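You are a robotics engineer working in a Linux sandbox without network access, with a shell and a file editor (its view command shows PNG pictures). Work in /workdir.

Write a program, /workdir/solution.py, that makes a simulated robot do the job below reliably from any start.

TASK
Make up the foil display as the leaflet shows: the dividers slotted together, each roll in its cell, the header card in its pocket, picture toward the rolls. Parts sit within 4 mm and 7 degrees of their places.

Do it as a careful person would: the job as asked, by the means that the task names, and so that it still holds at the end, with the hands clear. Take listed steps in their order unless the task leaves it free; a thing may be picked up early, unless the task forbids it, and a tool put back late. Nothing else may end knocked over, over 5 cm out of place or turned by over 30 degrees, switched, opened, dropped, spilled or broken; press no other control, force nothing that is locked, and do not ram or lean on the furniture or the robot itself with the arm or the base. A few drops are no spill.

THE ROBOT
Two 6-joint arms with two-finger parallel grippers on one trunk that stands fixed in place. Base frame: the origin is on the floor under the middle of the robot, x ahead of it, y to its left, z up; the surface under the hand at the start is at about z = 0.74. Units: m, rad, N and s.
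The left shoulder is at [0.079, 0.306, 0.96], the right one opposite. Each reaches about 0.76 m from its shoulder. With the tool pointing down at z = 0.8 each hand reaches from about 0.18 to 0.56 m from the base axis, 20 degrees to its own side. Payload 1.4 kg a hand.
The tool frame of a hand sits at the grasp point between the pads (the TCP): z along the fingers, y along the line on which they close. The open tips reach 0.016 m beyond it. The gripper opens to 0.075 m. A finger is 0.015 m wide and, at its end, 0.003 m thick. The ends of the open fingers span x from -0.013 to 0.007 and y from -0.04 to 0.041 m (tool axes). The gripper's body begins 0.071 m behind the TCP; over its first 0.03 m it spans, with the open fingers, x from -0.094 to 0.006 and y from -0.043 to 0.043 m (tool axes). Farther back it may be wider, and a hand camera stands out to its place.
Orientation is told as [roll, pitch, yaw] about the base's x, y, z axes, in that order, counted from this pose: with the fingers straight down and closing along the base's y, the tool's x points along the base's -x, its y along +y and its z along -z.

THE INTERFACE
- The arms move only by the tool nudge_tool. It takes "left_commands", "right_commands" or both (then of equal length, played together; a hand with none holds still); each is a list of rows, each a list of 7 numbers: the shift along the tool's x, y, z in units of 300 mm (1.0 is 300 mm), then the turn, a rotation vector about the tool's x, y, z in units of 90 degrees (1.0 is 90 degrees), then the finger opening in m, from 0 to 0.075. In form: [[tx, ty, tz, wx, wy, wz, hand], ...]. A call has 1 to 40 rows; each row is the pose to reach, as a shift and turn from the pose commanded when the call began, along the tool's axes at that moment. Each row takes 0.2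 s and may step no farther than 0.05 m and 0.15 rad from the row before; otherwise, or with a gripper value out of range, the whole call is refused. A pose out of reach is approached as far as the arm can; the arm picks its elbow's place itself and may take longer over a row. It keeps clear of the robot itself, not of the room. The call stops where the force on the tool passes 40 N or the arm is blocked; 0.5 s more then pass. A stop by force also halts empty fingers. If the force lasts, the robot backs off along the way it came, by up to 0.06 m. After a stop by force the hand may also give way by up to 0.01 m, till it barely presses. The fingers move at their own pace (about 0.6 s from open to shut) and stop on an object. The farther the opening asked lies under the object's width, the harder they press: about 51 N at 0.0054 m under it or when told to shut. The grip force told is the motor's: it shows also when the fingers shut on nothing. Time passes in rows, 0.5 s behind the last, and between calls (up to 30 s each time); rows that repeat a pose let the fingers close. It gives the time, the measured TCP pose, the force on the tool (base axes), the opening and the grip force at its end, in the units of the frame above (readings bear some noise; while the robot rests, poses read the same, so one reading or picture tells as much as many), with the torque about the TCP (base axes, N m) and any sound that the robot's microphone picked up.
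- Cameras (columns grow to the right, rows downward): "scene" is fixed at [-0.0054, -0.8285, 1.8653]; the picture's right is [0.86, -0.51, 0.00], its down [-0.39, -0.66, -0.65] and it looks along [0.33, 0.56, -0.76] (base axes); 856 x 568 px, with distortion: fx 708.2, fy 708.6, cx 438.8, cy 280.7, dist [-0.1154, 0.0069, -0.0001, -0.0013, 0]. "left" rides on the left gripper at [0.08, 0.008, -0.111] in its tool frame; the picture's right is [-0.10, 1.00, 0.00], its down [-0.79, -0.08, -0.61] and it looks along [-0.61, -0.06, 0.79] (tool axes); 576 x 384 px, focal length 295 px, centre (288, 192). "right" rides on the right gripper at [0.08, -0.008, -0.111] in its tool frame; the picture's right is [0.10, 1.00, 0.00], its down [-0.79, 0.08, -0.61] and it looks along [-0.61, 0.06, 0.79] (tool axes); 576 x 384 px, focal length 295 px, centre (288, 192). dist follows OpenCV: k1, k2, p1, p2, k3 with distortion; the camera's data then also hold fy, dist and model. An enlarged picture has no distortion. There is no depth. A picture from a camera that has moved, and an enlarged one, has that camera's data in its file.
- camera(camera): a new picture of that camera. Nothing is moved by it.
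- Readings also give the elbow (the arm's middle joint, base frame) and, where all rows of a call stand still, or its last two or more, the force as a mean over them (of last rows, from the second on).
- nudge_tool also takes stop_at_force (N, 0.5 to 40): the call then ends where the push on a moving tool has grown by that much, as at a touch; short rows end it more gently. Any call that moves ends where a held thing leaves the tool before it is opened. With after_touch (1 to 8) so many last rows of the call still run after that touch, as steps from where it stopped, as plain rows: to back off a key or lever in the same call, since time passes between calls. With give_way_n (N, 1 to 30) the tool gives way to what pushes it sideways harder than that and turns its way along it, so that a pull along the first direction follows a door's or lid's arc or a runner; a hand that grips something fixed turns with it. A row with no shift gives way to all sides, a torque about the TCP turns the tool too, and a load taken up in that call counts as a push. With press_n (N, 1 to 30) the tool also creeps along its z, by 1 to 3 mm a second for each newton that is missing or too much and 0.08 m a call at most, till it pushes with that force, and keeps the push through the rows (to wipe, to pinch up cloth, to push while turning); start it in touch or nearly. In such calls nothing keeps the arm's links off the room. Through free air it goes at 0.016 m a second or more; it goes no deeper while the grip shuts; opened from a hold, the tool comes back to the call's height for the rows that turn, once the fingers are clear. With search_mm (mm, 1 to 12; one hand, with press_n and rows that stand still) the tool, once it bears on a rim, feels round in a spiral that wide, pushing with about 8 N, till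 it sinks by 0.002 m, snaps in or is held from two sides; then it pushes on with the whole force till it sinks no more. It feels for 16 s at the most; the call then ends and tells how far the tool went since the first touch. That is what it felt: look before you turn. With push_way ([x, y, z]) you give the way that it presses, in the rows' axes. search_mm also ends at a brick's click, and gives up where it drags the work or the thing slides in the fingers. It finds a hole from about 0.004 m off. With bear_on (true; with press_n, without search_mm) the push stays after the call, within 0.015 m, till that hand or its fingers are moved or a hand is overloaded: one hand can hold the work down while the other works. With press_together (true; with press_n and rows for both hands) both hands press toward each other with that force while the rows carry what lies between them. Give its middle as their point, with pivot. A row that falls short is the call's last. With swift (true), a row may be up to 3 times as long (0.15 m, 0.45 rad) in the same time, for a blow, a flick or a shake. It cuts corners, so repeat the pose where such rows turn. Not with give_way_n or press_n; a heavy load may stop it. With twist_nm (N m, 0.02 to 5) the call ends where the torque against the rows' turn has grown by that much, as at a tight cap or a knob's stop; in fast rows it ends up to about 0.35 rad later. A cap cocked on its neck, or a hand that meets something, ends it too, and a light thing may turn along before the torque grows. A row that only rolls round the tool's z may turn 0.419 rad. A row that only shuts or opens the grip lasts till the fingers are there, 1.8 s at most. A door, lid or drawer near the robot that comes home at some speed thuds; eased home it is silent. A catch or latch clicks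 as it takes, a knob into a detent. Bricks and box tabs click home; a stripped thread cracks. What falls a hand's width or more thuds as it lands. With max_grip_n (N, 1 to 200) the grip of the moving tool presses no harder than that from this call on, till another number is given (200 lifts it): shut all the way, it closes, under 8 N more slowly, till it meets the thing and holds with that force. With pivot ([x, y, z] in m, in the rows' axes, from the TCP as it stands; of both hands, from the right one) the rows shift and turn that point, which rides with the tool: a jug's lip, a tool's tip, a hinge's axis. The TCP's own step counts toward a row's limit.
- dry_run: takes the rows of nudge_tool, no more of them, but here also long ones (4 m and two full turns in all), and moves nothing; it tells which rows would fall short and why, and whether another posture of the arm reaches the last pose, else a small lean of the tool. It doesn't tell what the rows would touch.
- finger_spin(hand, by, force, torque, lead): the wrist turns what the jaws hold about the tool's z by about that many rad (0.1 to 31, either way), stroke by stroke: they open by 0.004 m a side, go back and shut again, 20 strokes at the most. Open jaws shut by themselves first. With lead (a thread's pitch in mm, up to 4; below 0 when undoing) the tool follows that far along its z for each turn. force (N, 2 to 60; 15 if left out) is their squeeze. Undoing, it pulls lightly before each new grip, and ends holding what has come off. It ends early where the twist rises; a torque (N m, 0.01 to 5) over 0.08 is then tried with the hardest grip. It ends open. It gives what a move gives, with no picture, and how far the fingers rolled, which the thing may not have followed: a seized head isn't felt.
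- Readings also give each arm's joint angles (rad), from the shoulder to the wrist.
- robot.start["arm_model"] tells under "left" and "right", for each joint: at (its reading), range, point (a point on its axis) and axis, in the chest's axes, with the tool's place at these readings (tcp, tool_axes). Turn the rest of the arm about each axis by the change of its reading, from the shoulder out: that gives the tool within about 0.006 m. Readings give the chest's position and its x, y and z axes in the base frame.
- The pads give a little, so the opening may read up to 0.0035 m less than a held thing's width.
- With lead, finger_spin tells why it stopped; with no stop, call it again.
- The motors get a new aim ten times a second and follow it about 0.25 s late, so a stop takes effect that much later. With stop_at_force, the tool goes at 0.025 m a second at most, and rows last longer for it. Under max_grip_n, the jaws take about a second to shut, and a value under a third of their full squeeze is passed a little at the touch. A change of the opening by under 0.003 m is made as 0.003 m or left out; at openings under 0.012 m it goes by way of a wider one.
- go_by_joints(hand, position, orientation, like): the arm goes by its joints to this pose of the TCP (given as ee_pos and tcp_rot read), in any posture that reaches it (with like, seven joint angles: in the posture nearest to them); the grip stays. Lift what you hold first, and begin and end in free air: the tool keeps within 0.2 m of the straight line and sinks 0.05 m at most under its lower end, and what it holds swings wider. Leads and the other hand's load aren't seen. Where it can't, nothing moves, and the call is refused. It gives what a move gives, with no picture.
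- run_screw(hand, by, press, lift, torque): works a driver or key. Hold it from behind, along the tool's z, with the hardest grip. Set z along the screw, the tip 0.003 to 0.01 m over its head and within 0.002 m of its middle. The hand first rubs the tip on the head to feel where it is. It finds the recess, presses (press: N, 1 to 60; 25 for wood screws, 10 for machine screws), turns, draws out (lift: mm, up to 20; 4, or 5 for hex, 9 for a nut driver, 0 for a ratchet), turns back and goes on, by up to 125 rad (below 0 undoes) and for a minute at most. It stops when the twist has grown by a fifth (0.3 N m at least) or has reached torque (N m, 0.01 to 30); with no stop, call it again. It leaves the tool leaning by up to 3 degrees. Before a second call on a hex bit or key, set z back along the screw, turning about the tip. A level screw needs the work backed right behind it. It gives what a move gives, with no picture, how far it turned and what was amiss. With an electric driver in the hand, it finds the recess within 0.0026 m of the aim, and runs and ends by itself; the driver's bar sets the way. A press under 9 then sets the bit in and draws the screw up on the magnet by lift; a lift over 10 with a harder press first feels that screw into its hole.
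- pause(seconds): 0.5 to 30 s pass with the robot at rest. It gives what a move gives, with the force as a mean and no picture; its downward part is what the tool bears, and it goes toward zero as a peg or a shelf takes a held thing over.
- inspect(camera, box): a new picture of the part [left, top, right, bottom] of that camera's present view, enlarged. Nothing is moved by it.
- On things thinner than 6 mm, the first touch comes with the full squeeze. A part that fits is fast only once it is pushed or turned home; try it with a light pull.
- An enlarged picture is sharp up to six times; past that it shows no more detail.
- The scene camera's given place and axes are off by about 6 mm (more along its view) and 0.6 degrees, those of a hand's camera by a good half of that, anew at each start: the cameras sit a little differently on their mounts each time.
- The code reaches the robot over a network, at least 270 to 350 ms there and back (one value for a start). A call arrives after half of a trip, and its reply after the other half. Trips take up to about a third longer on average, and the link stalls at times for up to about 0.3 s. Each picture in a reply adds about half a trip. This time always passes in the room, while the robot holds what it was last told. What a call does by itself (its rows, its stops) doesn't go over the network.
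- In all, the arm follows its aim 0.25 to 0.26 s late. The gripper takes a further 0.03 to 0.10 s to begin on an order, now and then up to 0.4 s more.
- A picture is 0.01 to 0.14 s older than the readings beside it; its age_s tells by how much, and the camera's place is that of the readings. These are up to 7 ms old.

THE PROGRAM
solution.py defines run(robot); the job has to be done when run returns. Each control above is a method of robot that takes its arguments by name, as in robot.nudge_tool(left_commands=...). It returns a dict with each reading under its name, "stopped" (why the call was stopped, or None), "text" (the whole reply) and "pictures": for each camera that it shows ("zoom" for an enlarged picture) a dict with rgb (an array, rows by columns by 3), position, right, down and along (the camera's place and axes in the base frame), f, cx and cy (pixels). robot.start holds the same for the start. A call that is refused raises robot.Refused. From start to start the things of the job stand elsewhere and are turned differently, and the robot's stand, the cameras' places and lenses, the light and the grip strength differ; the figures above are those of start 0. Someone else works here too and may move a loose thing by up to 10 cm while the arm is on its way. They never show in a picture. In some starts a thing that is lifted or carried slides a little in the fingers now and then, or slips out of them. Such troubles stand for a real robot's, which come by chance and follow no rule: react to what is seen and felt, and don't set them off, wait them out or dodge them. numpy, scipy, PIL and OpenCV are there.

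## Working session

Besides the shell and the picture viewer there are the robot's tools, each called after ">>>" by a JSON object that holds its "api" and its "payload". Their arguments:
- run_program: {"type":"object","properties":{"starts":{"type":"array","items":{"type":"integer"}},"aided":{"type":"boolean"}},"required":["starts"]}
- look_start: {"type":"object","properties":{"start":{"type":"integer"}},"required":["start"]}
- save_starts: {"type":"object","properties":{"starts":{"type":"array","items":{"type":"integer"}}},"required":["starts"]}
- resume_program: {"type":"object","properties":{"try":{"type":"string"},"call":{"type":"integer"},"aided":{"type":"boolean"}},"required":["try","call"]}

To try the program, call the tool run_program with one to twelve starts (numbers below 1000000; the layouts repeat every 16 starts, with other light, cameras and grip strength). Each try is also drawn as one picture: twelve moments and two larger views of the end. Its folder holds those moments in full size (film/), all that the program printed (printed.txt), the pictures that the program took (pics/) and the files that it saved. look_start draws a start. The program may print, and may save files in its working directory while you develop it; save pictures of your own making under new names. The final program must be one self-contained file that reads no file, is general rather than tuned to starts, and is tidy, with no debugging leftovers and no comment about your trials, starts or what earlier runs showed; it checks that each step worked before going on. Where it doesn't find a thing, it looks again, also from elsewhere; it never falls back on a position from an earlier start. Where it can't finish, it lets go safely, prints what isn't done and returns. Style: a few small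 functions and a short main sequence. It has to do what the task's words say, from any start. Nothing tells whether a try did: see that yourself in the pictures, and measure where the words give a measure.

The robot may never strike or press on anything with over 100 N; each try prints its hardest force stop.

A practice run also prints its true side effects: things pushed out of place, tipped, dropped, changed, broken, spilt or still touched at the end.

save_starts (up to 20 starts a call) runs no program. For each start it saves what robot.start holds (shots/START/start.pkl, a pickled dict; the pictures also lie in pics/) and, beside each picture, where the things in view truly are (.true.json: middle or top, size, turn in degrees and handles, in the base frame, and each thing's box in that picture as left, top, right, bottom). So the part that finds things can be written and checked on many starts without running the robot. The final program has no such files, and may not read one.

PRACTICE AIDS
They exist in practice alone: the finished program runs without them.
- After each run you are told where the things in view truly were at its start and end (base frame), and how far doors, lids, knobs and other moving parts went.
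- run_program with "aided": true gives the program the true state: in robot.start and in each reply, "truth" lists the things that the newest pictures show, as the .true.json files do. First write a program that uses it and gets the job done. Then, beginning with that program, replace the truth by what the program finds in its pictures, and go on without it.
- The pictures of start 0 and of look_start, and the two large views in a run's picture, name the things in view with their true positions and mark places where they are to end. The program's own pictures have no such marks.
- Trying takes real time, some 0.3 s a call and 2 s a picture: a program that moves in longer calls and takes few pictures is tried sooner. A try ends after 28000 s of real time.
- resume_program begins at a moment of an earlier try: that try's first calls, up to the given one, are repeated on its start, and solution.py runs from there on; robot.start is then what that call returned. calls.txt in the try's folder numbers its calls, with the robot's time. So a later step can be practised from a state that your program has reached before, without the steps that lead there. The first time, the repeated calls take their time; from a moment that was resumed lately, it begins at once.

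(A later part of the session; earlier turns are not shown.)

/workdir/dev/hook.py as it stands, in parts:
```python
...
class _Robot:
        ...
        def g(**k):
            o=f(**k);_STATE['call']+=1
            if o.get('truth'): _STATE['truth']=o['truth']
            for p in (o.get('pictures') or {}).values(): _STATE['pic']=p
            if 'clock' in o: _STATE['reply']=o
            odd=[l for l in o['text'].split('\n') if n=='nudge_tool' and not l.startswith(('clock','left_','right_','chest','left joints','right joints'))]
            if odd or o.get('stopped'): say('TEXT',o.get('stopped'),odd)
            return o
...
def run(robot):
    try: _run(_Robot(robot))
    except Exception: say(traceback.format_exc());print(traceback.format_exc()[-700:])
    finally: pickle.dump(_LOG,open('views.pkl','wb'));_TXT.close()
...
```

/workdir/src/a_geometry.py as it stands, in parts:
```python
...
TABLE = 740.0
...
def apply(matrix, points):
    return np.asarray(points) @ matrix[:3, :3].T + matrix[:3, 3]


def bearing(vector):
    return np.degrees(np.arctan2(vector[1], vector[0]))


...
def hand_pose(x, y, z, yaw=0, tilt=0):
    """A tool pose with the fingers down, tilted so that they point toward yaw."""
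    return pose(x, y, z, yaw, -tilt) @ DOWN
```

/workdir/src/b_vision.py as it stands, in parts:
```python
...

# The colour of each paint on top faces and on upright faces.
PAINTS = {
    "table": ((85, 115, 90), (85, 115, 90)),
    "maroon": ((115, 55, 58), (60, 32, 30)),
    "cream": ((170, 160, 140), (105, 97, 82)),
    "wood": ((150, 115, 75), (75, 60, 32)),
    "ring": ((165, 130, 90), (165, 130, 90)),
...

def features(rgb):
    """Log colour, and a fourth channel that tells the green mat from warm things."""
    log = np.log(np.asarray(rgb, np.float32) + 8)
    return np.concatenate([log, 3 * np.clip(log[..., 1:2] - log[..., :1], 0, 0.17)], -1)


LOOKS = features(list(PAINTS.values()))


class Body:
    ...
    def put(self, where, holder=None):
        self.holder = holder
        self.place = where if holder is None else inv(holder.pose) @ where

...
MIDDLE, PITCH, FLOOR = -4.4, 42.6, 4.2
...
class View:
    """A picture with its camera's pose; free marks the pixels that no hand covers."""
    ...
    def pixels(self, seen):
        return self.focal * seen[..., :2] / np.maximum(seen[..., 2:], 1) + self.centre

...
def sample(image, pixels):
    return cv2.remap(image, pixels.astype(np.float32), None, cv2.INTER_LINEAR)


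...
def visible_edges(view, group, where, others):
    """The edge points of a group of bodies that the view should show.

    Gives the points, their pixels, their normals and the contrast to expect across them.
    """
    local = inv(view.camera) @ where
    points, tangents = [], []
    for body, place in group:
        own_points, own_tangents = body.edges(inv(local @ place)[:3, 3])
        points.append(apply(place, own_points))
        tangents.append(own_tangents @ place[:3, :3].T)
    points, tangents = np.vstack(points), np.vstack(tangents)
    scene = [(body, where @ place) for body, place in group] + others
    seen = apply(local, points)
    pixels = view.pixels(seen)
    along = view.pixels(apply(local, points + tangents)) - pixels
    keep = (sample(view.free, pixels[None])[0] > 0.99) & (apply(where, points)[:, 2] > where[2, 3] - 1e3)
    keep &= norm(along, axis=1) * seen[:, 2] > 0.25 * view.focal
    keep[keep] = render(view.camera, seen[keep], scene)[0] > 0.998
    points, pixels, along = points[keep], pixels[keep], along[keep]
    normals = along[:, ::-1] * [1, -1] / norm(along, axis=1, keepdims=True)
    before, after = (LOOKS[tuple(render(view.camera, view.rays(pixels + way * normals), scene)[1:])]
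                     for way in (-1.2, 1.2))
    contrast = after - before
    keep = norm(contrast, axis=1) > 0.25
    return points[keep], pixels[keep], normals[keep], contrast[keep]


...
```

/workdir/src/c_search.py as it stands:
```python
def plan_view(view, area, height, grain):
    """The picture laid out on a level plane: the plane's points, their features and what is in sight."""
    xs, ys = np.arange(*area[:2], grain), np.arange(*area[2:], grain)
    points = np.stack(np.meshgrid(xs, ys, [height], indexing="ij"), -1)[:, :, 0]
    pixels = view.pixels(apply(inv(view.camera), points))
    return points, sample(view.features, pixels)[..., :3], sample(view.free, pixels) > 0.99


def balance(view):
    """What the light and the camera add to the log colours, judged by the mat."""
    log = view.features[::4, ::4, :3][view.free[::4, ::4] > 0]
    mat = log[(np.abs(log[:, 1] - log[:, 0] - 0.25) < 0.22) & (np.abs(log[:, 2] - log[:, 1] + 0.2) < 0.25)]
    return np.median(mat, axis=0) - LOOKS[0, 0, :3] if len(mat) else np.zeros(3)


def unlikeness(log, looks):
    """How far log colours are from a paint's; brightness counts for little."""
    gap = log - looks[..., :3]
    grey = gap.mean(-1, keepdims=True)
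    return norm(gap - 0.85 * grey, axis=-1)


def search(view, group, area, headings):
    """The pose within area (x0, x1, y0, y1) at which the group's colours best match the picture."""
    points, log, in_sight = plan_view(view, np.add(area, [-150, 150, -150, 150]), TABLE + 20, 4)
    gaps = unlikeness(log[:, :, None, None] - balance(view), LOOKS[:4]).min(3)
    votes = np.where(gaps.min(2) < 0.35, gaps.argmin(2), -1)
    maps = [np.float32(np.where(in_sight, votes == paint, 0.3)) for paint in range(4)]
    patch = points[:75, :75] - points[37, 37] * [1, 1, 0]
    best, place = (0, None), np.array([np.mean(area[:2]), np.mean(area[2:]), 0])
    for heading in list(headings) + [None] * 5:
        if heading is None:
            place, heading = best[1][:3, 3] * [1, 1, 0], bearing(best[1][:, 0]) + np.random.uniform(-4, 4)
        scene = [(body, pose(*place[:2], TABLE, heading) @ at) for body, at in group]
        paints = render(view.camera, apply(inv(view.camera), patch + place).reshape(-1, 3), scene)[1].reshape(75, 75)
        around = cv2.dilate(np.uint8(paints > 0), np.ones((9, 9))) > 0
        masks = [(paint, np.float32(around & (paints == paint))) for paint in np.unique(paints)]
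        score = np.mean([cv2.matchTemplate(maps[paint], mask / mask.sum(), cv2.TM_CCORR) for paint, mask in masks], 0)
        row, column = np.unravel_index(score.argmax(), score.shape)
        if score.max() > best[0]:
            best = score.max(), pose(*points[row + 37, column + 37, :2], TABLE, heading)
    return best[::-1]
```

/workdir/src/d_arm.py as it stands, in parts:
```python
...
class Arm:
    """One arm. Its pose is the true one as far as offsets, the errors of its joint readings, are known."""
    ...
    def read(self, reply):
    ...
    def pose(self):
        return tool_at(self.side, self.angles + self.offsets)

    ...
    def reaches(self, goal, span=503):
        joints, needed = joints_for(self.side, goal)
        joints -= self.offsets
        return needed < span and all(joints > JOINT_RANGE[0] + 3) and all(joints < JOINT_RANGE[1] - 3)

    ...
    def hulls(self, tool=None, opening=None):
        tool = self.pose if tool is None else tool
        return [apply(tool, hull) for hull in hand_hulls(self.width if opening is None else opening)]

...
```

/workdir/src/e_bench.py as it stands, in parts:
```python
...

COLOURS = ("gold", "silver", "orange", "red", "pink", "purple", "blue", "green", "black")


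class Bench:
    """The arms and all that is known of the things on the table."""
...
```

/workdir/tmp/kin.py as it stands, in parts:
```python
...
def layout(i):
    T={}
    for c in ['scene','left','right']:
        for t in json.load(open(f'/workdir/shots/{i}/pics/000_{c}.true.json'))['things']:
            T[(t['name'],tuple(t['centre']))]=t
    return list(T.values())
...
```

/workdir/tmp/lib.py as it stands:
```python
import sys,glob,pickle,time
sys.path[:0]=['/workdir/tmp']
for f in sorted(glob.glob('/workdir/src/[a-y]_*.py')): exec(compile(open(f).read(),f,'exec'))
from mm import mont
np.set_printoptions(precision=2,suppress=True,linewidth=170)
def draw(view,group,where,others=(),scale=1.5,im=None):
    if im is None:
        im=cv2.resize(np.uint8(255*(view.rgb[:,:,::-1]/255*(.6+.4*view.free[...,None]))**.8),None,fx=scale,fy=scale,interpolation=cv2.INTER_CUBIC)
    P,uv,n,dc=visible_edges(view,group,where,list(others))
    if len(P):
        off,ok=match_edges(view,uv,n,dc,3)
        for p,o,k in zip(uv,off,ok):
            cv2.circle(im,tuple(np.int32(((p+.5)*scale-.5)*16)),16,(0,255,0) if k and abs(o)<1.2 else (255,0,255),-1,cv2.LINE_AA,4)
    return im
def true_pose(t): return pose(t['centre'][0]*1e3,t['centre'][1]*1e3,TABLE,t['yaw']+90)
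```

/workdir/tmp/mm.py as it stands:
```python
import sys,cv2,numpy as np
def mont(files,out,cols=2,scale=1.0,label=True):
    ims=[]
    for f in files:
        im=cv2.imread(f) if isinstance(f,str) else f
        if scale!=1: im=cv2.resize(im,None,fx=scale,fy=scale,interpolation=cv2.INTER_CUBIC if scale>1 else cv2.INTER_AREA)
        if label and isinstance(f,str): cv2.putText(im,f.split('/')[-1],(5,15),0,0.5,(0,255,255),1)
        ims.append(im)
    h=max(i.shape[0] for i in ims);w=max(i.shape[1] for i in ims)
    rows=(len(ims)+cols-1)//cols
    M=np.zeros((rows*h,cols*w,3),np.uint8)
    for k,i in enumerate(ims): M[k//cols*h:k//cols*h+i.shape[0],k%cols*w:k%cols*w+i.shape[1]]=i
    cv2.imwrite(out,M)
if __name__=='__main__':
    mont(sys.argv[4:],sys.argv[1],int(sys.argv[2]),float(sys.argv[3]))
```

View /workdir/start0/pics/000_scene.png

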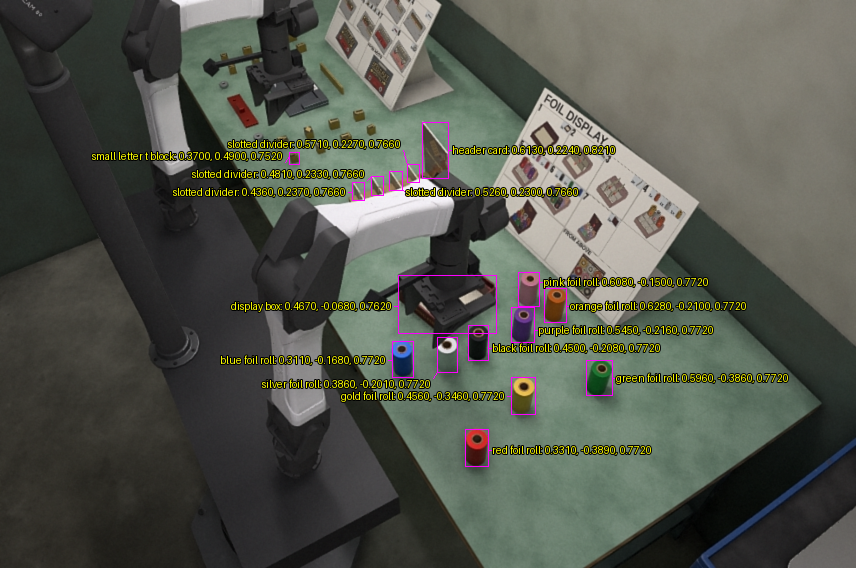

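```bash
cd /workdir && cat runs/014_start3/log.txt | cut -c1-220; ls runs/014_start3 runs/014_start3/pics | head -50; cat runs/014_start3/calls.txt | head -70
```

```text
[1]   mv l 4 to [270. 320. 990.] miss [-4.1  2.9  0.6] dj [-0.7 -0.1 -0.2  1.1 -0.4 -2. ] span 323 F [1.7 0.2 1. ] w 75.0
[3] search box 0 0.89 [492.  34.] 24
[3] fit box [0] q 0.80 moved [ 4.2 -0.5 -6.9  0.8  0.5  1.5] 0.0s
[3] fit box [0] q 0.46 moved [ 5.5 -0.5 -5.9 -0.3  0.2  1.3] 0.3s
[4]   mv r 2 to [354.1 -63.5 986.2] miss [-9.5 -6.  -2.9] dj [ 0.2  0.5 -0.7  3.4 -0.3  0.5] span 395 F [1.6 1.5 0.7] w 75.0 j [38.9  9.5 93.8 51.7 90.6  1.2]
[5]   mv r 1 to [354.1 -63.5 986.2] miss [5.6 5.  1.5] dj [ 0.  -0.2  0.3 -2.2 -0.1  0.1] span 395 F [2.4 1.9 0.8] w 75.0
[6] fit box [1] q 0.93 moved [-0.9  0.9  0.1 -0.1  0.3  0.4] 0.0s
[7]   mv r 8 to [375.6  58.3 952.3] miss [13.4  9.8  9.8] dj [-0.1 -0.7 -0.2 -4.1  0.4 -2.3] span 487 F [-2.2 -2.9 -1.1] w 75.0 j [ 51.4  42.7  53.1  72.  109.7  57.6]
[9] fit box [2] q 0.96 moved [ 8.2 -1.9  6.7 -0.3 -1.2  0.3] 0.2s
[10]   mv r 1 to [403.6  54.2 940. ] miss [-0.9 -5.8  0.6] dj [-0.2 -0.6  0.9  0.8  1.3  2.4] span 497 F [-3.2 -3.3 -0.4] w 75.0
[11] fit box [3] q 0.97 moved [-6.2 -1.1 -1.7 -0.2  0.5  0.1] 0.0s
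[12]   mv r 8 to [314.3 -92.  940. ] miss [-8.5 -4.5  0. ] dj [ 1.4 -0.3 -0.9  3.7  3.2  3.8] span 269 F [1.1 1.4 0.2] w 75.0 j [ 39.8 -12.6 131.6  21.7  91.9   3.8]
[14] fit box [4] q 0.92 moved [ 0.1 -1.4 -1.1 -0.2  0.1 -0.7] 0.0s
[15]   mv r 5 to [427.9  -4.5 940. ] miss [ 7.2 13.6  7. ] dj [ 0.9 -1.3  1.3 -4.5  0.2 -0.6] span 479 F [-1.7 -1.5 -0.2] w 75.0 j [38.8 40.2 58.6 64.9 91.   3. ]
[16]   mv r 1 to [427.9  -4.5 940. ] miss [-6.1 -5.9  0.3] dj [-0.2  0.5 -1.2  3.   0.1 -0.6] span 479 F [-2.1 -1.8 -0.7] w 75.0 j [38.8 40.2 58.6 64.9 91.   3. ]
[17]   mv r 1 to [427.9  -4.5 940. ] miss [-4.3 -3.7 -2.2] dj [-0.1  0.4 -0.4  1.7 -0.1 -0.5] span 479 F [1.3 2.6 0.3] w 75.0
[18] fit box [5] q 0.88 moved [ 0.   2.6 -0.2  0.6 -0.3  0.3] 0.0s
[20] fit box [6] q 0.89 moved [ 4.6  4.2  0.1  1.  -0.9 -0.8] 0.0s
[21]   mv r 3 to [450.5 -92.4 962.2] miss [-6.7 -2.7 -3.3] dj [ 0.1  0.8 -0.9  2.7  0.3 -1.4] span 450 F [2.5 0.9 0.3] w 75.0
[22] fit box [7] q 0.94 moved [-6.7  3.4 -0.5  0.4  0.2  1. ] 0.0s
[24]   mv l 9 to [ 360.4   76.5 1035.9] miss [ 4.6 -2.3  0.3] dj [-0.1 -0.   0.1 -1.3  0.   0.7] span 463 F [-1.1  1.2 -1.3] w 75.0
[25] search box 8 0.83 [516.   2.] 29
[25] fit box [8] q 0.84 moved [-4.3  5.   6.6 -5.   0.4 -1.2] 0.0s
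[25] fit box [8] q 0.51 moved [-1.9 -9.5  9.5 -0.6 -4.5 -1.1] 0.3s
[26]   mv l 2 to [360.8  93.5 999.4] miss [-8.7  3.3 -3. ] dj [ 0.2  0.9 -1.   3.2 -0.   0.5] span 395 F [ 1.7 -0.9  0.3] w 75.0 j [34.6  6.8 93.9 54.3 90.5  1.1]
[27]   mv l 1 to [360.8  93.5 999.4] miss [ 4.  -4.   0.8] dj [ 0.  -0.5  0.8 -2.2  0.   0.2] span 395 F [ 2.5 -1.9  0.7] w 75.0
[28] fit box [9] q 0.93 moved [-5.9 11.5  2.   1.3  0.5 -0.6] 0.0s
[29]   mv l 8 to [386.2  10.7 960.2] miss [10.7 -6.5  7.6] dj [-0.1 -0.9  0.2 -3.3 -0.  -1.6] span 463 F [-2.1  3.3 -0.8] w 75.0 j [ 44.2  32.4  66.7  67.3 104.6  57.4]
[31] fit box [10] q 0.90 moved [ 1.8  0.4  1.4 -0.5 -0.2 -0.1] 0.1s
[32]   mv l 2 to [425.4  28.6 946.2] miss [ 3.1  1.3 -1. ] dj [-0.  -0.7  1.4 -1.3  1.8  2.5] span 486 F [-3.   2.7 -1.7] w 75.0
[34] fit box [11] q 0.89 moved [-0.6  0.2 -0.9 -0.2 -0.1  0. ] 0.0s
[35]   mv l 9 to [293.1 157.5 940. ] miss [-4.3  5.6  3.5] dj [-1.5  0.7 -2.6  4.7 -1.5 -0.5] span 234 F [ 0.9 -1.   0.8] w 75.0
[36]   mv l 1 to [293.1 157.5 940. ] miss [-2.3  0.1 -0.4] dj [-0.6 -0.4  0.2  0.3 -2.1 -1.8] span 234 F [ 0.7 -0.9  1.6] w 75.0
[37] fit box [12] q 0.91 moved [-0.7  0.2  0.8  0.4 -0.   0.2] 0.0s
[38]   mv l 6 to [439.5  73.2 950.8] miss [ 12.3 -12.4   5.6] dj [ 0.6 -1.3  1.  -4.7 -0.8 -1.7] span 488 F [-1.4  0.3 -0.5] w 75.0 j [32.1 42.2 52.3 73.5 88.2  1.7]
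[39]   mv l 1 to [439.5  73.2 950.8] miss [-11.1   3.8   1.8] dj [ 0.2 -0.3  0.2  2.5  0.1 -0.1] span 488 F [-3.7  1.7 -1.3] w 75.0 j [32.1 42.2 52.3 73.5 88.2  1.7]
[40]   mv l 1 to [439.5  73.2 950.8] miss [-6.7  3.2 -0.5] dj [ 0.   0.3 -0.3  2.   0.3  0.4] span 488 F [-2.7  2.4  0.1] w 75.0
[41] fit box [13] q 0.92 moved [-0.1 -0.5 -0.9 -0.   0.  -0.1] 0.0s
[42]   mv l 9 to [476.4 106.4 951. ] miss [-1.5  2.1  0.6] dj [-0.1  0.5 -1.   1.   1.   2.3] span 501 F [-4.1  1.6 -1.7] w 75.0
[43] fit box [14] q 0.76 moved [ 0.3 -7.3 -0.3 -1.1  0.1  0.9] 0.7s
[44]   mv l 4 to [428.1 177.  964.9] miss [-7.3  6.2 -1.7] dj [ 0.2  0.6 -1.   3.1  2.2 -0.1] span 408 F [ 1.6 -0.8  0.8] w 75.0 j [ 16.4  15.7  90.8  53.8  68.9 -46.2]
[46] fit box [15] q 0.90 moved [-1.4 -1.3  0.3 -0.3  0.3 -0.3] 0.0s
[46] calib miss 4.5 n 14 0.3s box [495.   48.5] 28.3
[46]     right [ 1.   1.2 -2.  -0.1 -0.2 -1.7] mount [ 0.7 -0.3 -4.8] [ 0.5 -0.2 -0.1]
[46]     left [-1.3  0.7 -1.2  3.3  2.3 -0.9] mount [ 0.5 -1.4 -2.6] [ 0.3 -0.1  0.1]
runs/014_start3:
calib.pkl
calls.txt
film
film.png
log.txt
pics
printed.txt
solution.py
views.pkl

runs/014_start3/pics:
000_left.json
000_left.png
000_right.json
000_right.png
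000_scene.json
000_scene.png
003_right.json
003_right.png
007_zoom.json
007_zoom.png
011_zoom.json
011_zoom.png
013_zoom.json
013_zoom.png
017_zoom.json
017_zoom.png
022_zoom.json
022_zoom.png
024_zoom.json
024_zoom.png
027_zoom.json
027_zoom.png
031_left.json
031_left.png
034_zoom.json
034_zoom.png
038_zoom.json
038_zoom.png
041_zoom.json
041_zoom.png
045_zoom.json
045_zoom.png
050_zoom.json
050_zoom.png
052_zoom.json
052_zoom.png
056_zoom.json
056_zoom.png
1 1.6 s nudge_tool
2 3.9 s nudge_tool
3 4.3 s camera
4 6.4 s nudge_tool
5 7.4 s nudge_tool
6 7.8 s inspect
7 10.5 s nudge_tool
8 11.6 s nudge_tool
9 12.0 s inspect
10 13.6 s nudge_tool
11 14.0 s inspect
12 16.7 s nudge_tool
13 17.9 s nudge_tool
14 18.2 s inspect
15 20.5 s nudge_tool
16 21.6 s nudge_tool
17 22.8 s nudge_tool
18 23.2 s inspect
19 26.2 s nudge_tool
20 26.6 s inspect
21 28.5 s nudge_tool
22 28.9 s inspect
23 32.8 s nudge_tool
24 35.5 s nudge_tool
25 36.0 s camera
26 38.0 s nudge_tool
27 39.1 s nudge_tool
28 39.5 s inspect
29 42.5 s nudge_tool
30 43.7 s nudge_tool
31 44.0 s inspect
32 45.7 s nudge_tool
33 46.8 s nudge_tool
34 47.2 s inspect
35 50.3 s nudge_tool
36 51.4 s nudge_tool
37 51.7 s inspect
38 54.3 s nudge_tool
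39 55.3 s nudge_tool
40 56.4 s nudge_tool
41 56.8 s inspect
42 60.0 s nudge_tool
43 60.4 s inspect
44 63.2 s nudge_tool
45 64.4 s nudge_tool
46 64.8 s inspect
```

```bash
cd /workdir/tmp && cat > r1.py <<'E'
from lib import *
def load(run):
    L=pickle.load(open(f'/workdir/runs/{run}/views.pkl','rb'));V=[]
    for l in L:
        v=View(dict(rgb=cv2.imdecode(l['rgb'],1),f=l['f'],cx=l['cx'],cy=l['cy']),l['camera'],l['hulls']);v.log=l;V.append(v)
    return V
if __name__=='__main__':
    ims=[]
    for run in('013_start14','013_start8'):
        V=load(run)
        for v in V[-4:]:
            ims.append(np.uint8(v.rgb[:,:,::-1]*(.6+.4*v.free[...,None])))
        print(V[-1].log['truth'] if run.endswith('8') else '')
    mont(ims,'a.png',3,0.9)
E
python3 r1.py | cut -c1-900
```

```text
[{'name': 'display box', 'centre': [0.451, -0.009, 0.762], 'size': [0.133, 0.142, 0.044], 'yaw': -104.0, 'tilt': 0, 'foot_top_z': [0.74, 0.784]}, {'name': 'slotted divider', 'centre': [0.281, 0.243, 0.766], 'size': [0.124, 0.003, 0.04], 'yaw': -93.0, 'tilt': 0, 'foot_top_z': [0.746, 0.786]}, {'name': 'slotted divider', 'centre': [0.326, 0.24, 0.766], 'size': [0.124, 0.003, 0.04], 'yaw': -93.0, 'tilt': 0, 'foot_top_z': [0.746, 0.786]}, {'name': 'slotted divider', 'centre': [0.371, 0.238, 0.766], 'size': [0.124, 0.003, 0.04], 'yaw': -93.0, 'tilt': 180, 'foot_top_z': [0.746, 0.786]}, {'name': 'slotted divider', 'centre': [0.416, 0.235, 0.766], 'size': [0.124, 0.003, 0.04], 'yaw': -93.0, 'tilt': 180, 'foot_top_z': [0.746, 0.786]}, {'name': 'header card', 'centre': [0.458, 0.232, 0.821], 'size': [0.123, 0.003, 0.15], 'yaw': -93.0, 'tilt': 2, 'foot_top_z': [0.746, 0.896]}, {'name': 'gold foil 
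```

View /workdir/tmp/a.png

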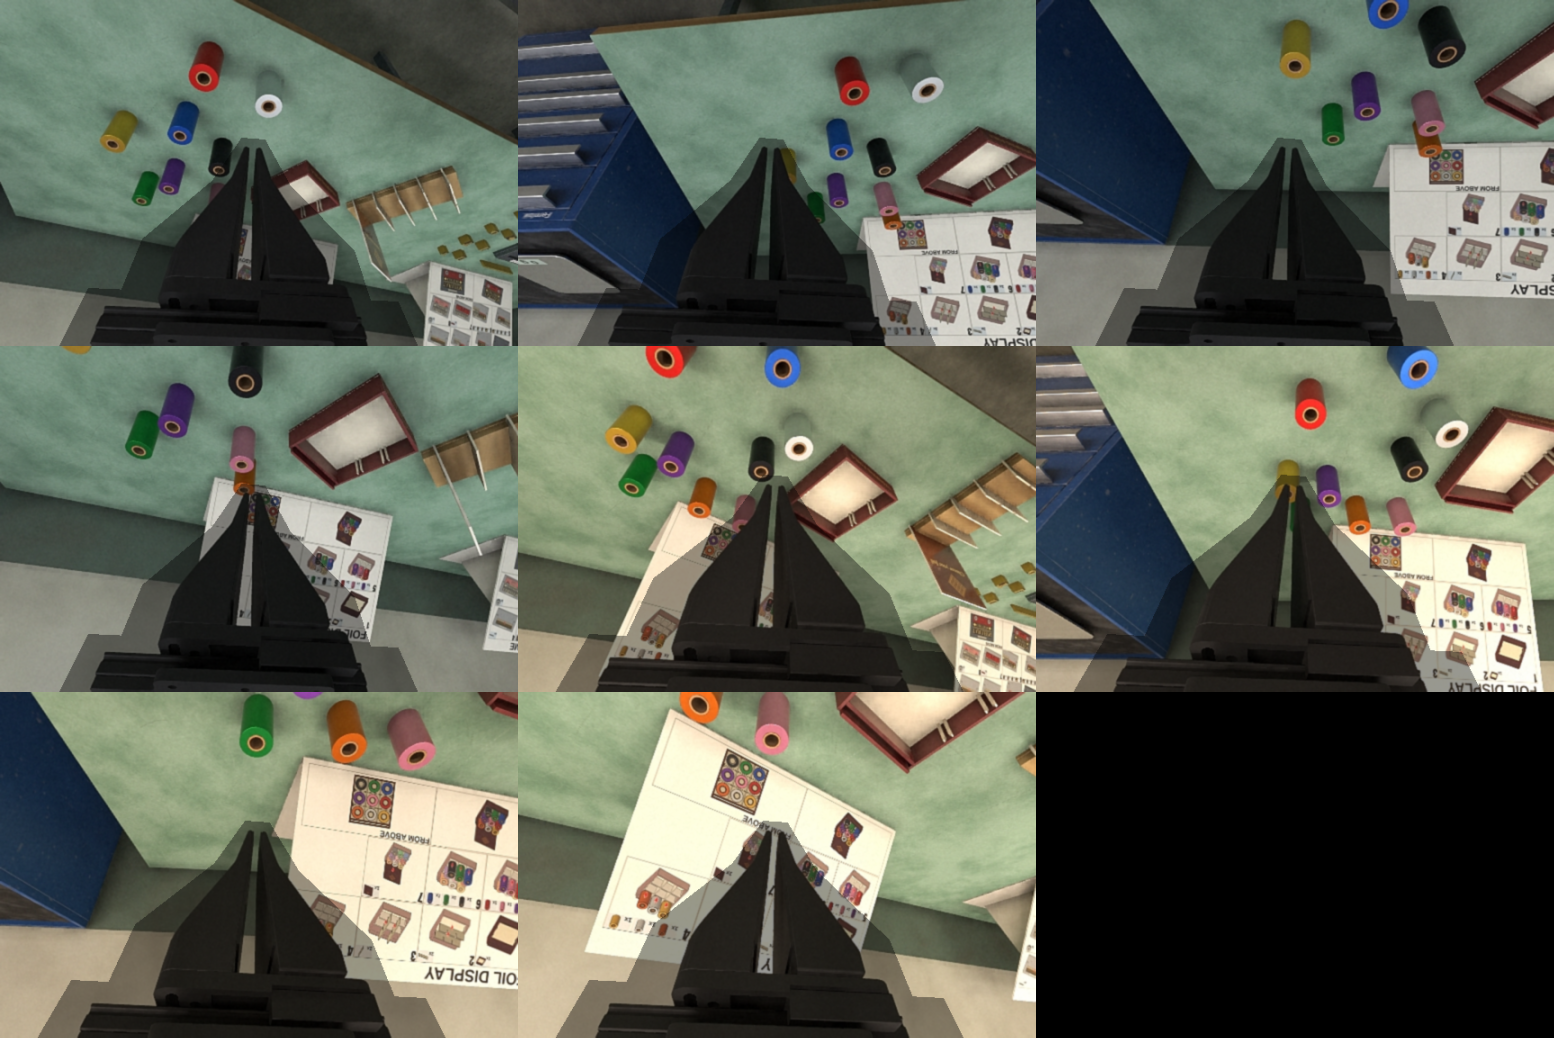

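```bash
cd /workdir/tmp && ls ../shots | tr '\n' ' '; cat > r2.py <<'E'
from lib import *
import json,os
from r1 import load
def start_view(i,name='right'):
    s=pickle.load(open(f'/workdir/shots/{i}/start.pkl','rb'))
    class R: start=s
    a=Arm(R,name)
    v=View(s['pictures'][name],a.pose@a.mount,a.hulls())
    return v,json.load(open(f'/workdir/shots/{i}/pics/000_{name}.true.json'))['things']
def disc(r0,r1):
    r=np.hypot(*np.mgrid[-10:11,-10:11])*2
    m=np.float32((r>=r0)&(r<=r1));return m/m.sum()
if __name__=='__main__':
  ims=[];C={}
  for i in sorted(map(int,os.listdir('/workdir/shots'))):
    v,T=start_view(i)
    P,log,ok=plan_view(v,(230,780,-480,120),TABLE+64,2)
    log=log-balance(v)
    m=lambda im,a,b:cv2.filter2D(np.float32(im),-1,disc(a,b))
    face=m(log,11.5,16);rough=np.sqrt(np.maximum(m(log**2,11.5,16)-face**2,0).mean(2))
    ringy=m(log[...,0],7.5,9.5)-m(log[...,0],0,5)
    sc=(ringy-3*rough)*(m(ok,0,18)>.99)
    for t in T:
        if 'roll' not in t['name']:continue
        near=norm(P[...,:2]-np.array(t['centre'][:2])*1e3,axis=2)<30
        if not near.any():continue
        k=np.unravel_index((sc*near).argmax(),sc.shape)
        if sc[k]>.25:
            C.setdefault(t['name'].split()[0],[]).append(np.r_[np.exp(face[k])-8,ringy[k],rough[k]])
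            if i in(0,1,2,3,4):
                x,y=P[k][:2];ims.append(np.uint8(np.clip(np.exp(plan_view(v,(x-25,x+25,y-25,y+25),TABLE+64,.5)[1]-balance(v))-8,0,255))[:,:,::-1])
  for c in C:
    a=np.array(C[c]);l=np.log(a[:,:3]+8)
    print(c,len(a),np.median(a,0),'chroma sd',(l-l.mean(1,keepdims=True)).std(0),'grey sd %.2f'%l.mean(1).std(),'ringy min %.2f'%a[:,3].min())
  mont(ims,'a.png',10,1.2)
E
python3 r2.py
```

```text
0 1 10 11 12 13 14 15 2 3 4 5 6 7 8 9 silver 14 [155.92 174.33 158.68   1.24   0.04] chroma sd [0.01 0.01 0.01] grey sd 0.11 ringy min 0.89
orange 8 [116.03  65.81  21.85   0.77   0.12] chroma sd [0.03 0.02 0.05] grey sd 0.07 ringy min 0.71
red 13 [142.3   29.53  23.95   1.56   0.07] chroma sd [0.04 0.02 0.03] grey sd 0.13 ringy min 1.34
pink 9 [132.07  91.37  94.42   0.73   0.03] chroma sd [0.01 0.01 0.01] grey sd 0.04 ringy min 0.63
purple 13 [71.43 44.06 90.14  0.87  0.06] chroma sd [0.01 0.03 0.03] grey sd 0.08 ringy min 0.65
blue 14 [ 29.13  66.63 134.54   1.12   0.07] chroma sd [0.04 0.02 0.05] grey sd 0.23 ringy min 0.67
black 5 [25.84 26.95 21.73  0.92  0.13] chroma sd [0.02 0.   0.02] grey sd 0.04 ringy min 0.79
gold 2 [120.76 107.18  36.98   0.9    0.06] chroma sd [0.   0.01 0.02] grey sd 0.00 ringy min 0.83
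green 1 [ 25.3  105.23  40.18   1.04   0.08] chroma sd [0. 0. 0.] grey sd 0.00 ringy min 1.04
```

View /workdir/tmp/a.png

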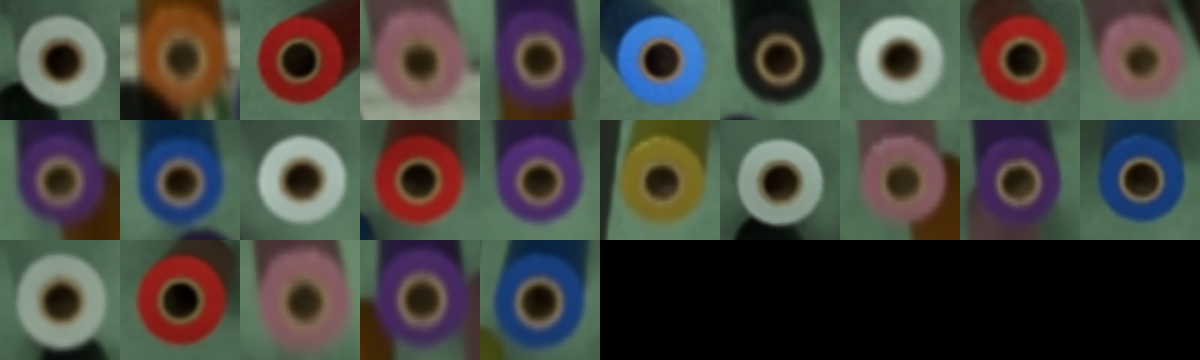

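```bash
cd /workdir/tmp && cat > lay2.py <<'E'
from lib import *
import kin
np.set_printoptions(precision=1,suppress=True,linewidth=170)
def truth_bench(i):
    s=pickle.load(open(f'/workdir/shots/{i}/start.pkl','rb'))
    class R: start=s
    b=Bench(R);T=kin.layout(i)
    b.box.put(true_pose([t for t in T if 'box' in t['name']][0]))
    D=np.array([t['centre'][:2] for t in T if 'divider' in t['name']])*1e3
    C=[t for t in T if 'card' in t['name']][0];ph=C['yaw']+90
    b.rest.put(pose(*D.mean(0),TABLE,ph)@pose(22.5))
    for r in b.rolls:
        t=[t for t in T if t['name'].startswith(r.name.split()[0]+' foil')]
        if t: r.put(pose(*np.array(t[0]['centre'][:2])*1e3,TABLE))
    return b
S=.5
def px(p): return np.int32(np.c_[(450-np.atleast_2d(p)[:,1])*S,(760-np.atleast_2d(p)[:,0])*S])
def top(b,i,extra=()):
    im=np.full((280,440,3),255,np.uint8)
    for x in(250,400,500,600):cv2.line(im,*map(tuple,px([[x,450],[x,-450]]).tolist()),(215,215,215))
    cv2.line(im,*map(tuple,px([[200,0],[760,0]]).tolist()),(215,215,215))
    for t,w,c in[(b.box,b.box.pose,(0,0,160)),(b.rest,b.rest.pose,(0,120,160))]+list(extra):
        cv2.polylines(im,[cv2.convexHull(px(apply(w,t.corners)))],True,c,1,cv2.LINE_AA)
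    for r in b.rolls:
        if r.place is not None: cv2.circle(im,tuple(px(r.pose[:2,3])[0].tolist()),9,PAINTS[r.name.split()[0]][0][::-1],-1)
    cv2.putText(im,str(i),(5,20),0,.7,(0,0,0),2);cv2.rectangle(im,(0,0),(439,279),(0,0,0))
    return im
if __name__=='__main__':
    mont([top(truth_bench(i),i) for i in range(16)],'a.png',4,.85)
E
python3 lay2.py
```

```text
(no output)
```

View /workdir/tmp/a.png

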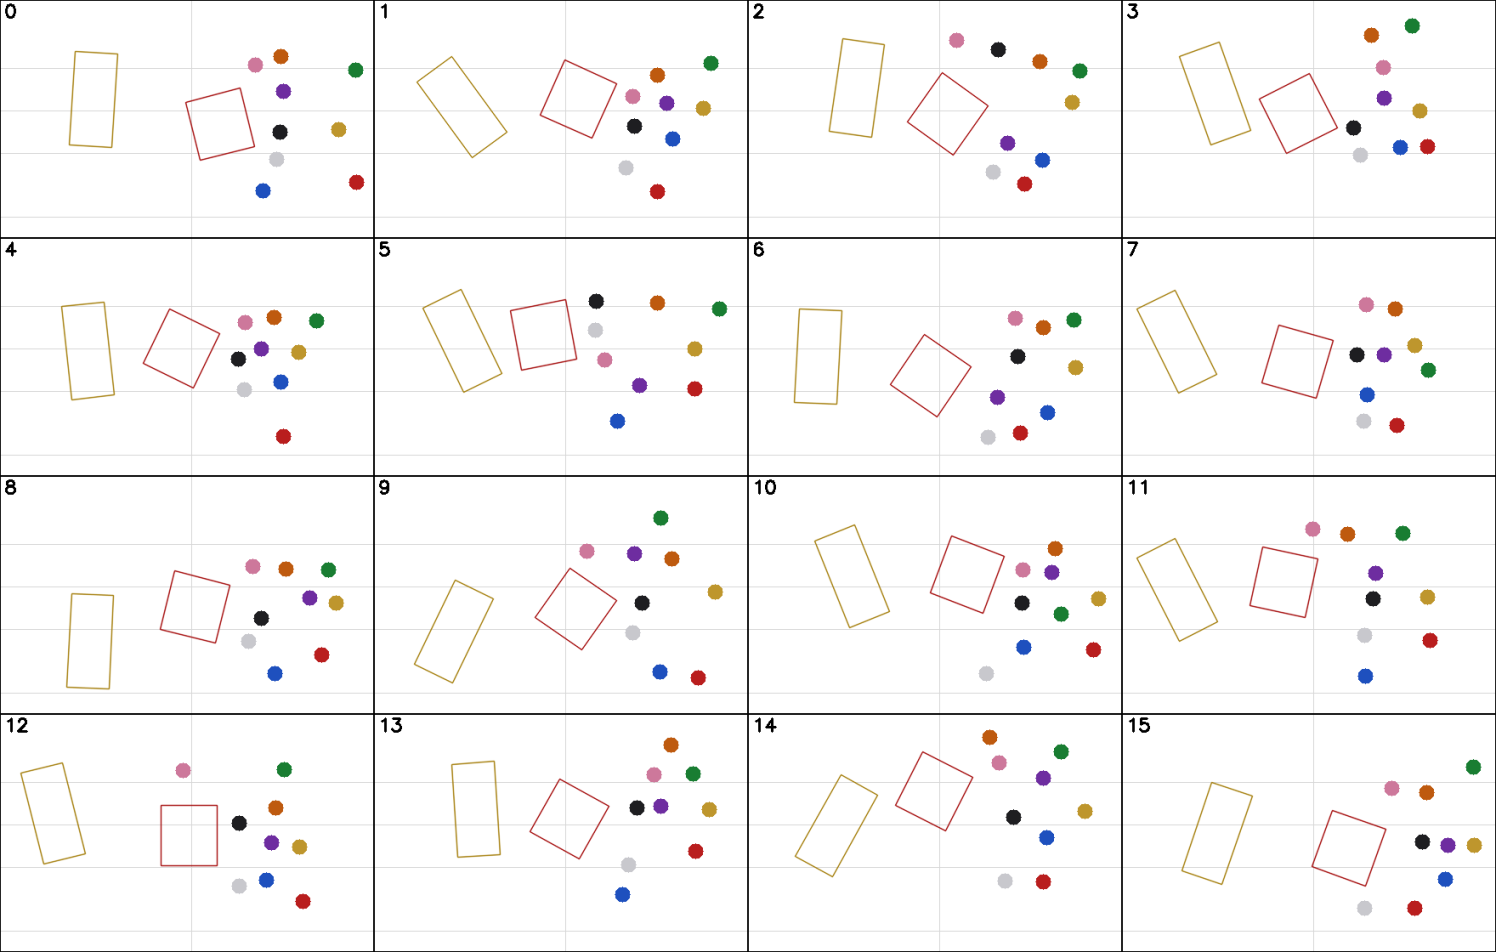

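```bash
cd /workdir/tmp && cat > feas.py <<'E'
from lay2 import *
b=truth_bench(0);L,R=b.left,b.right
def grip(height,depth,tilt,yaw=0,x=0): return hand_pose(x,0,height-depth,yaw,tilt)@pose(z=-16)
def ok(arm,where,seat,g,lifts): return all(arm.reaches(pose(z=l)@where@seat@g) for l in lifts)
for tilt in(5,20,30):
  print('tilt',tilt,' max x for cross/long/card, by y (rows) and heading (cols)')
  for y in(-80,-40,0,40,80):
    row=[]
    for th in(-35,-20,0,20,35):
        o=[]
        for seats,g,l in(([pose(MIDDLE+PITCH/2,0,FLOOR,-90)],grip(40,18,tilt),(0,70)),([pose(MIDDLE,-PITCH/2,FLOOR)],grip(40,18,tilt),(0,70)),([pose(64.8,0,FLOOR,-90)],grip(150,22,tilt),(0,55))):
            xs=[x for x in range(280,620,5) if all(ok(L,pose(x,y,TABLE,th),s,g,l) for s in seats)]
            o.append(max(xs) if xs else 0)
        row.append('%3d/%3d/%3d'%tuple(o))
    print('%4d'%y,'  '.join(row))
print('rest centre max x for card pick')
for tilt in(5,20,30):
 for y in(190,250,320):
  print(tilt,y,[max([x for x in range(280,620,5) if ok(L,pose(x,y,TABLE,th),b.card.place,grip(150,22,tilt),(0,25))]+[0]) for th in(-30,-15,0,15,35)])
E
python3 feas.py
```

```text
tilt 5  max x for cross/long/card, by y (rows) and heading (cols)
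 -80 355/355/  0  350/350/  0  345/345/  0  350/350/  0  355/355/290
 -40 400/400/  0  395/395/  0  390/390/290  395/395/315  395/395/335
   0 440/440/310  435/435/315  430/430/330  430/430/350  430/430/370
  40 470/470/350  465/465/350  460/460/365  460/460/380  460/460/395
  80 495/495/380  490/490/380  485/485/390  480/480/400  480/480/415
tilt 20  max x for cross/long/card, by y (rows) and heading (cols)
 -80 380/455/  0  400/445/285  420/415/325  440/385/365  450/355/390
 -40 415/495/305  430/485/325  450/460/360  470/435/395  485/410/420
   0 440/525/335  460/515/360  480/500/390  495/475/420  510/455/445
  40 465/550/355  480/545/385  500/530/410  515/505/440  530/490/465
  80 485/570/370  495/565/400  515/550/430  535/535/455  545/515/480
tilt 30  max x for cross/long/card, by y (rows) and heading (cols)
 -80 390/520/280  420/505/320  460/465/370  490/405/420  510/355/450
 -40 420/555/315  445/545/350  485/510/400  515/465/445  535/420/475
   0 440/580/340  470/575/375  505/545/420  535/505/465  555/470/495
  40 460/605/355  485/600/395  520/575/435  555/540/480  575/510/510
  80 475/615/360  500/615/410  535/600/450  565/570/490  585/540/520
rest centre max x for card pick
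5 190 [455, 445, 445, 450, 460]
5 250 [470, 465, 460, 460, 465]
5 320 [480, 470, 465, 460, 465]
20 190 [425, 445, 460, 475, 505]
20 250 [425, 445, 465, 480, 505]
20 320 [0, 435, 455, 470, 495]
30 190 [400, 440, 465, 495, 535]
30 250 [0, 430, 465, 490, 530]
30 320 [0, 400, 445, 475, 515]
```

```bash
cd /workdir && python3 - <<'E'
import re
def sub(f,a,b):
    s=open(f).read();assert s.count(a)==1,(f,a,s.count(a));open(f,'w').write(s.replace(a,b))
f='src/b_vision.py'
sub(f,'''    keep = (sample(view.free, pixels[None])[0] > 0.99) & (apply(where, points)[:, 2] > where[2, 3] - 1e3)
''','''    keep = sample(view.free, pixels[None])[0] > 0.99
''')
s=open(f).read()
a=s.index('    "ring":');b=s.index('}\n\n\ndef features')
s=s[:a]+'''    "ring": ((130, 108, 66), (130, 108, 66)),
    "hole": ((35, 25, 12), (35, 25, 12)),
    "gold": ((121, 107, 37), (80, 80, 22)),
    "silver": ((156, 174, 159), (75, 100, 85)),
    "orange": ((116, 66, 22), (80, 48, 8)),
    "red": ((142, 30, 24), (75, 18, 14)),
    "pink": ((132, 91, 94), (90, 68, 66)),
    "purple": ((71, 44, 90), (42, 25, 55)),
    "blue": ((29, 67, 135), (12, 45, 80)),
    "green": ((25, 105, 40), (12, 65, 22)),
    "black": ((26, 27, 22), (10, 14, 10)),
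'''+s[b:]
s=s.replace('LOOKS = features(list(PAINTS.values()))\n','LOOKS = features(list(PAINTS.values()))\nCOLOURS = list(PAINTS)[-9:]\n')
s=s.replace('# The colour of each paint on top faces and on upright faces.','# The colour of each paint on top faces and on upright faces. The rolls come in the leaflet\'s order.')
open(f,'w').write(s)
f='src/c_search.py'
sub(f,'''    for heading in list(headings) + [None] * 5:
        if heading is None:
            place, heading = best[1][:3, 3] * [1, 1, 0], bearing(best[1][:, 0]) + np.random.uniform(-4, 4)
''','''    for turn, is_fine in [(heading, False) for heading in headings] + [(turn, True) for turn in (0, 3, -3, 2, -2)]:
        heading = turn
        if is_fine:
            place, heading = best[1][:3, 3] * [1, 1, 0], bearing(best[1][:, 0]) + turn
''')
sub(f,'best, place = (0, None),','best, place = (0, np.eye(4)),')
s=open(f).read()
s+='''

def spot_rolls(view, area):
    """For each colour, how well the likeliest roll top within area matches, and that roll's pose."""
    points, log, in_sight = plan_view(view, area, TABLE + 64, 2)
    log, radius = log - balance(view), 2 * np.hypot(*np.mgrid[-9:10, -9:10])

    def around(image, inner, outer):
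        ring = np.float32((radius >= inner) & (radius <= outer))
        return cv2.filter2D(np.float32(image), -1, ring / ring.sum())

    face = around(log, 11.5, 16)
    rough = np.sqrt(np.abs(around(log ** 2, 11.5, 16) - face ** 2).mean(2))
    core = np.minimum(around(log[..., 0], 7.5, 9.5) - around(log[..., 0], 0, 5), 0.9)
    gaps = unlikeness(face[:, :, None], LOOKS[-9:, 0])
    scores = (core - 2 * rough)[..., None] - gaps
    scores *= (gaps == gaps.min(2, keepdims=True)) & (around(in_sight, 0, 18) > 0.99)[..., None]
    scores, points = scores.reshape(-1, 9), points.reshape(-1, 3)
    return [(scores[best, colour], pose(*points[best, :2], TABLE)) for colour, best in enumerate(scores.argmax(0))]
'''
open(f,'w').write(s)
sub('src/e_bench.py','''COLOURS = ("gold", "silver", "orange", "red", "pink", "purple", "blue", "green", "black")


''','')
E
cd tmp && cat > r3.py <<'E'
from lib import *
from r1 import load
from r2 import start_view
import kin
good=[];bad=[]
def test(v,T,tag):
    S=spot_rolls(v,(230,780,-480,120))
    for c,(s,w) in zip(COLOURS,S):
        t=[t for t in T if t['name'].startswith(c+' foil')]
        e=norm(w[:2,3]-np.array(t[0]['centre'][:2])*1e3) if t else 999
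        if e<50: good.append((round(float(s),2),c,tag))
        elif s>0: bad.append((round(float(s),2),c,tag,w[:2,3].round()))
for i in range(16):
    v,T=start_view(i);test(v,kin.layout(i),i)
for run,i in(('013_start14',14),('013_start8',8)):
    for k,v in enumerate(load(run)[-4:]):test(v,kin.layout(i),(i,k))
print(len(good),sorted(good,key=lambda g:g[0])[:14]);print(sorted(bad,key=lambda g:-g[0])[:10])
E
time python3 r3.py
```

```text
125 [(0.0, 'orange', (14, 1)), (0.07, 'orange', 7), (0.11, 'gold', 14), (0.13, 'orange', 2), (0.14, 'black', 13), (0.17, 'orange', 1), (0.18, 'orange', 3), (0.19, 'black', (14, 1)), (0.22, 'green', 8), (0.29, 'black', 12), (0.29, 'purple', (14, 1)), (0.3, 'pink', 2), (0.32, 'black', 1), (0.32, 'blue', 11)]
[(0.75, 'gold', (14, 0), array([ 572., -308.])), (0.35, 'purple', (14, 0), array([ 642., -202.])), (0.29, 'green', (14, 3), array([ 702., -246.]))]
real	0m3.234s
user	0m2.809s
sys	0m0.389s
```

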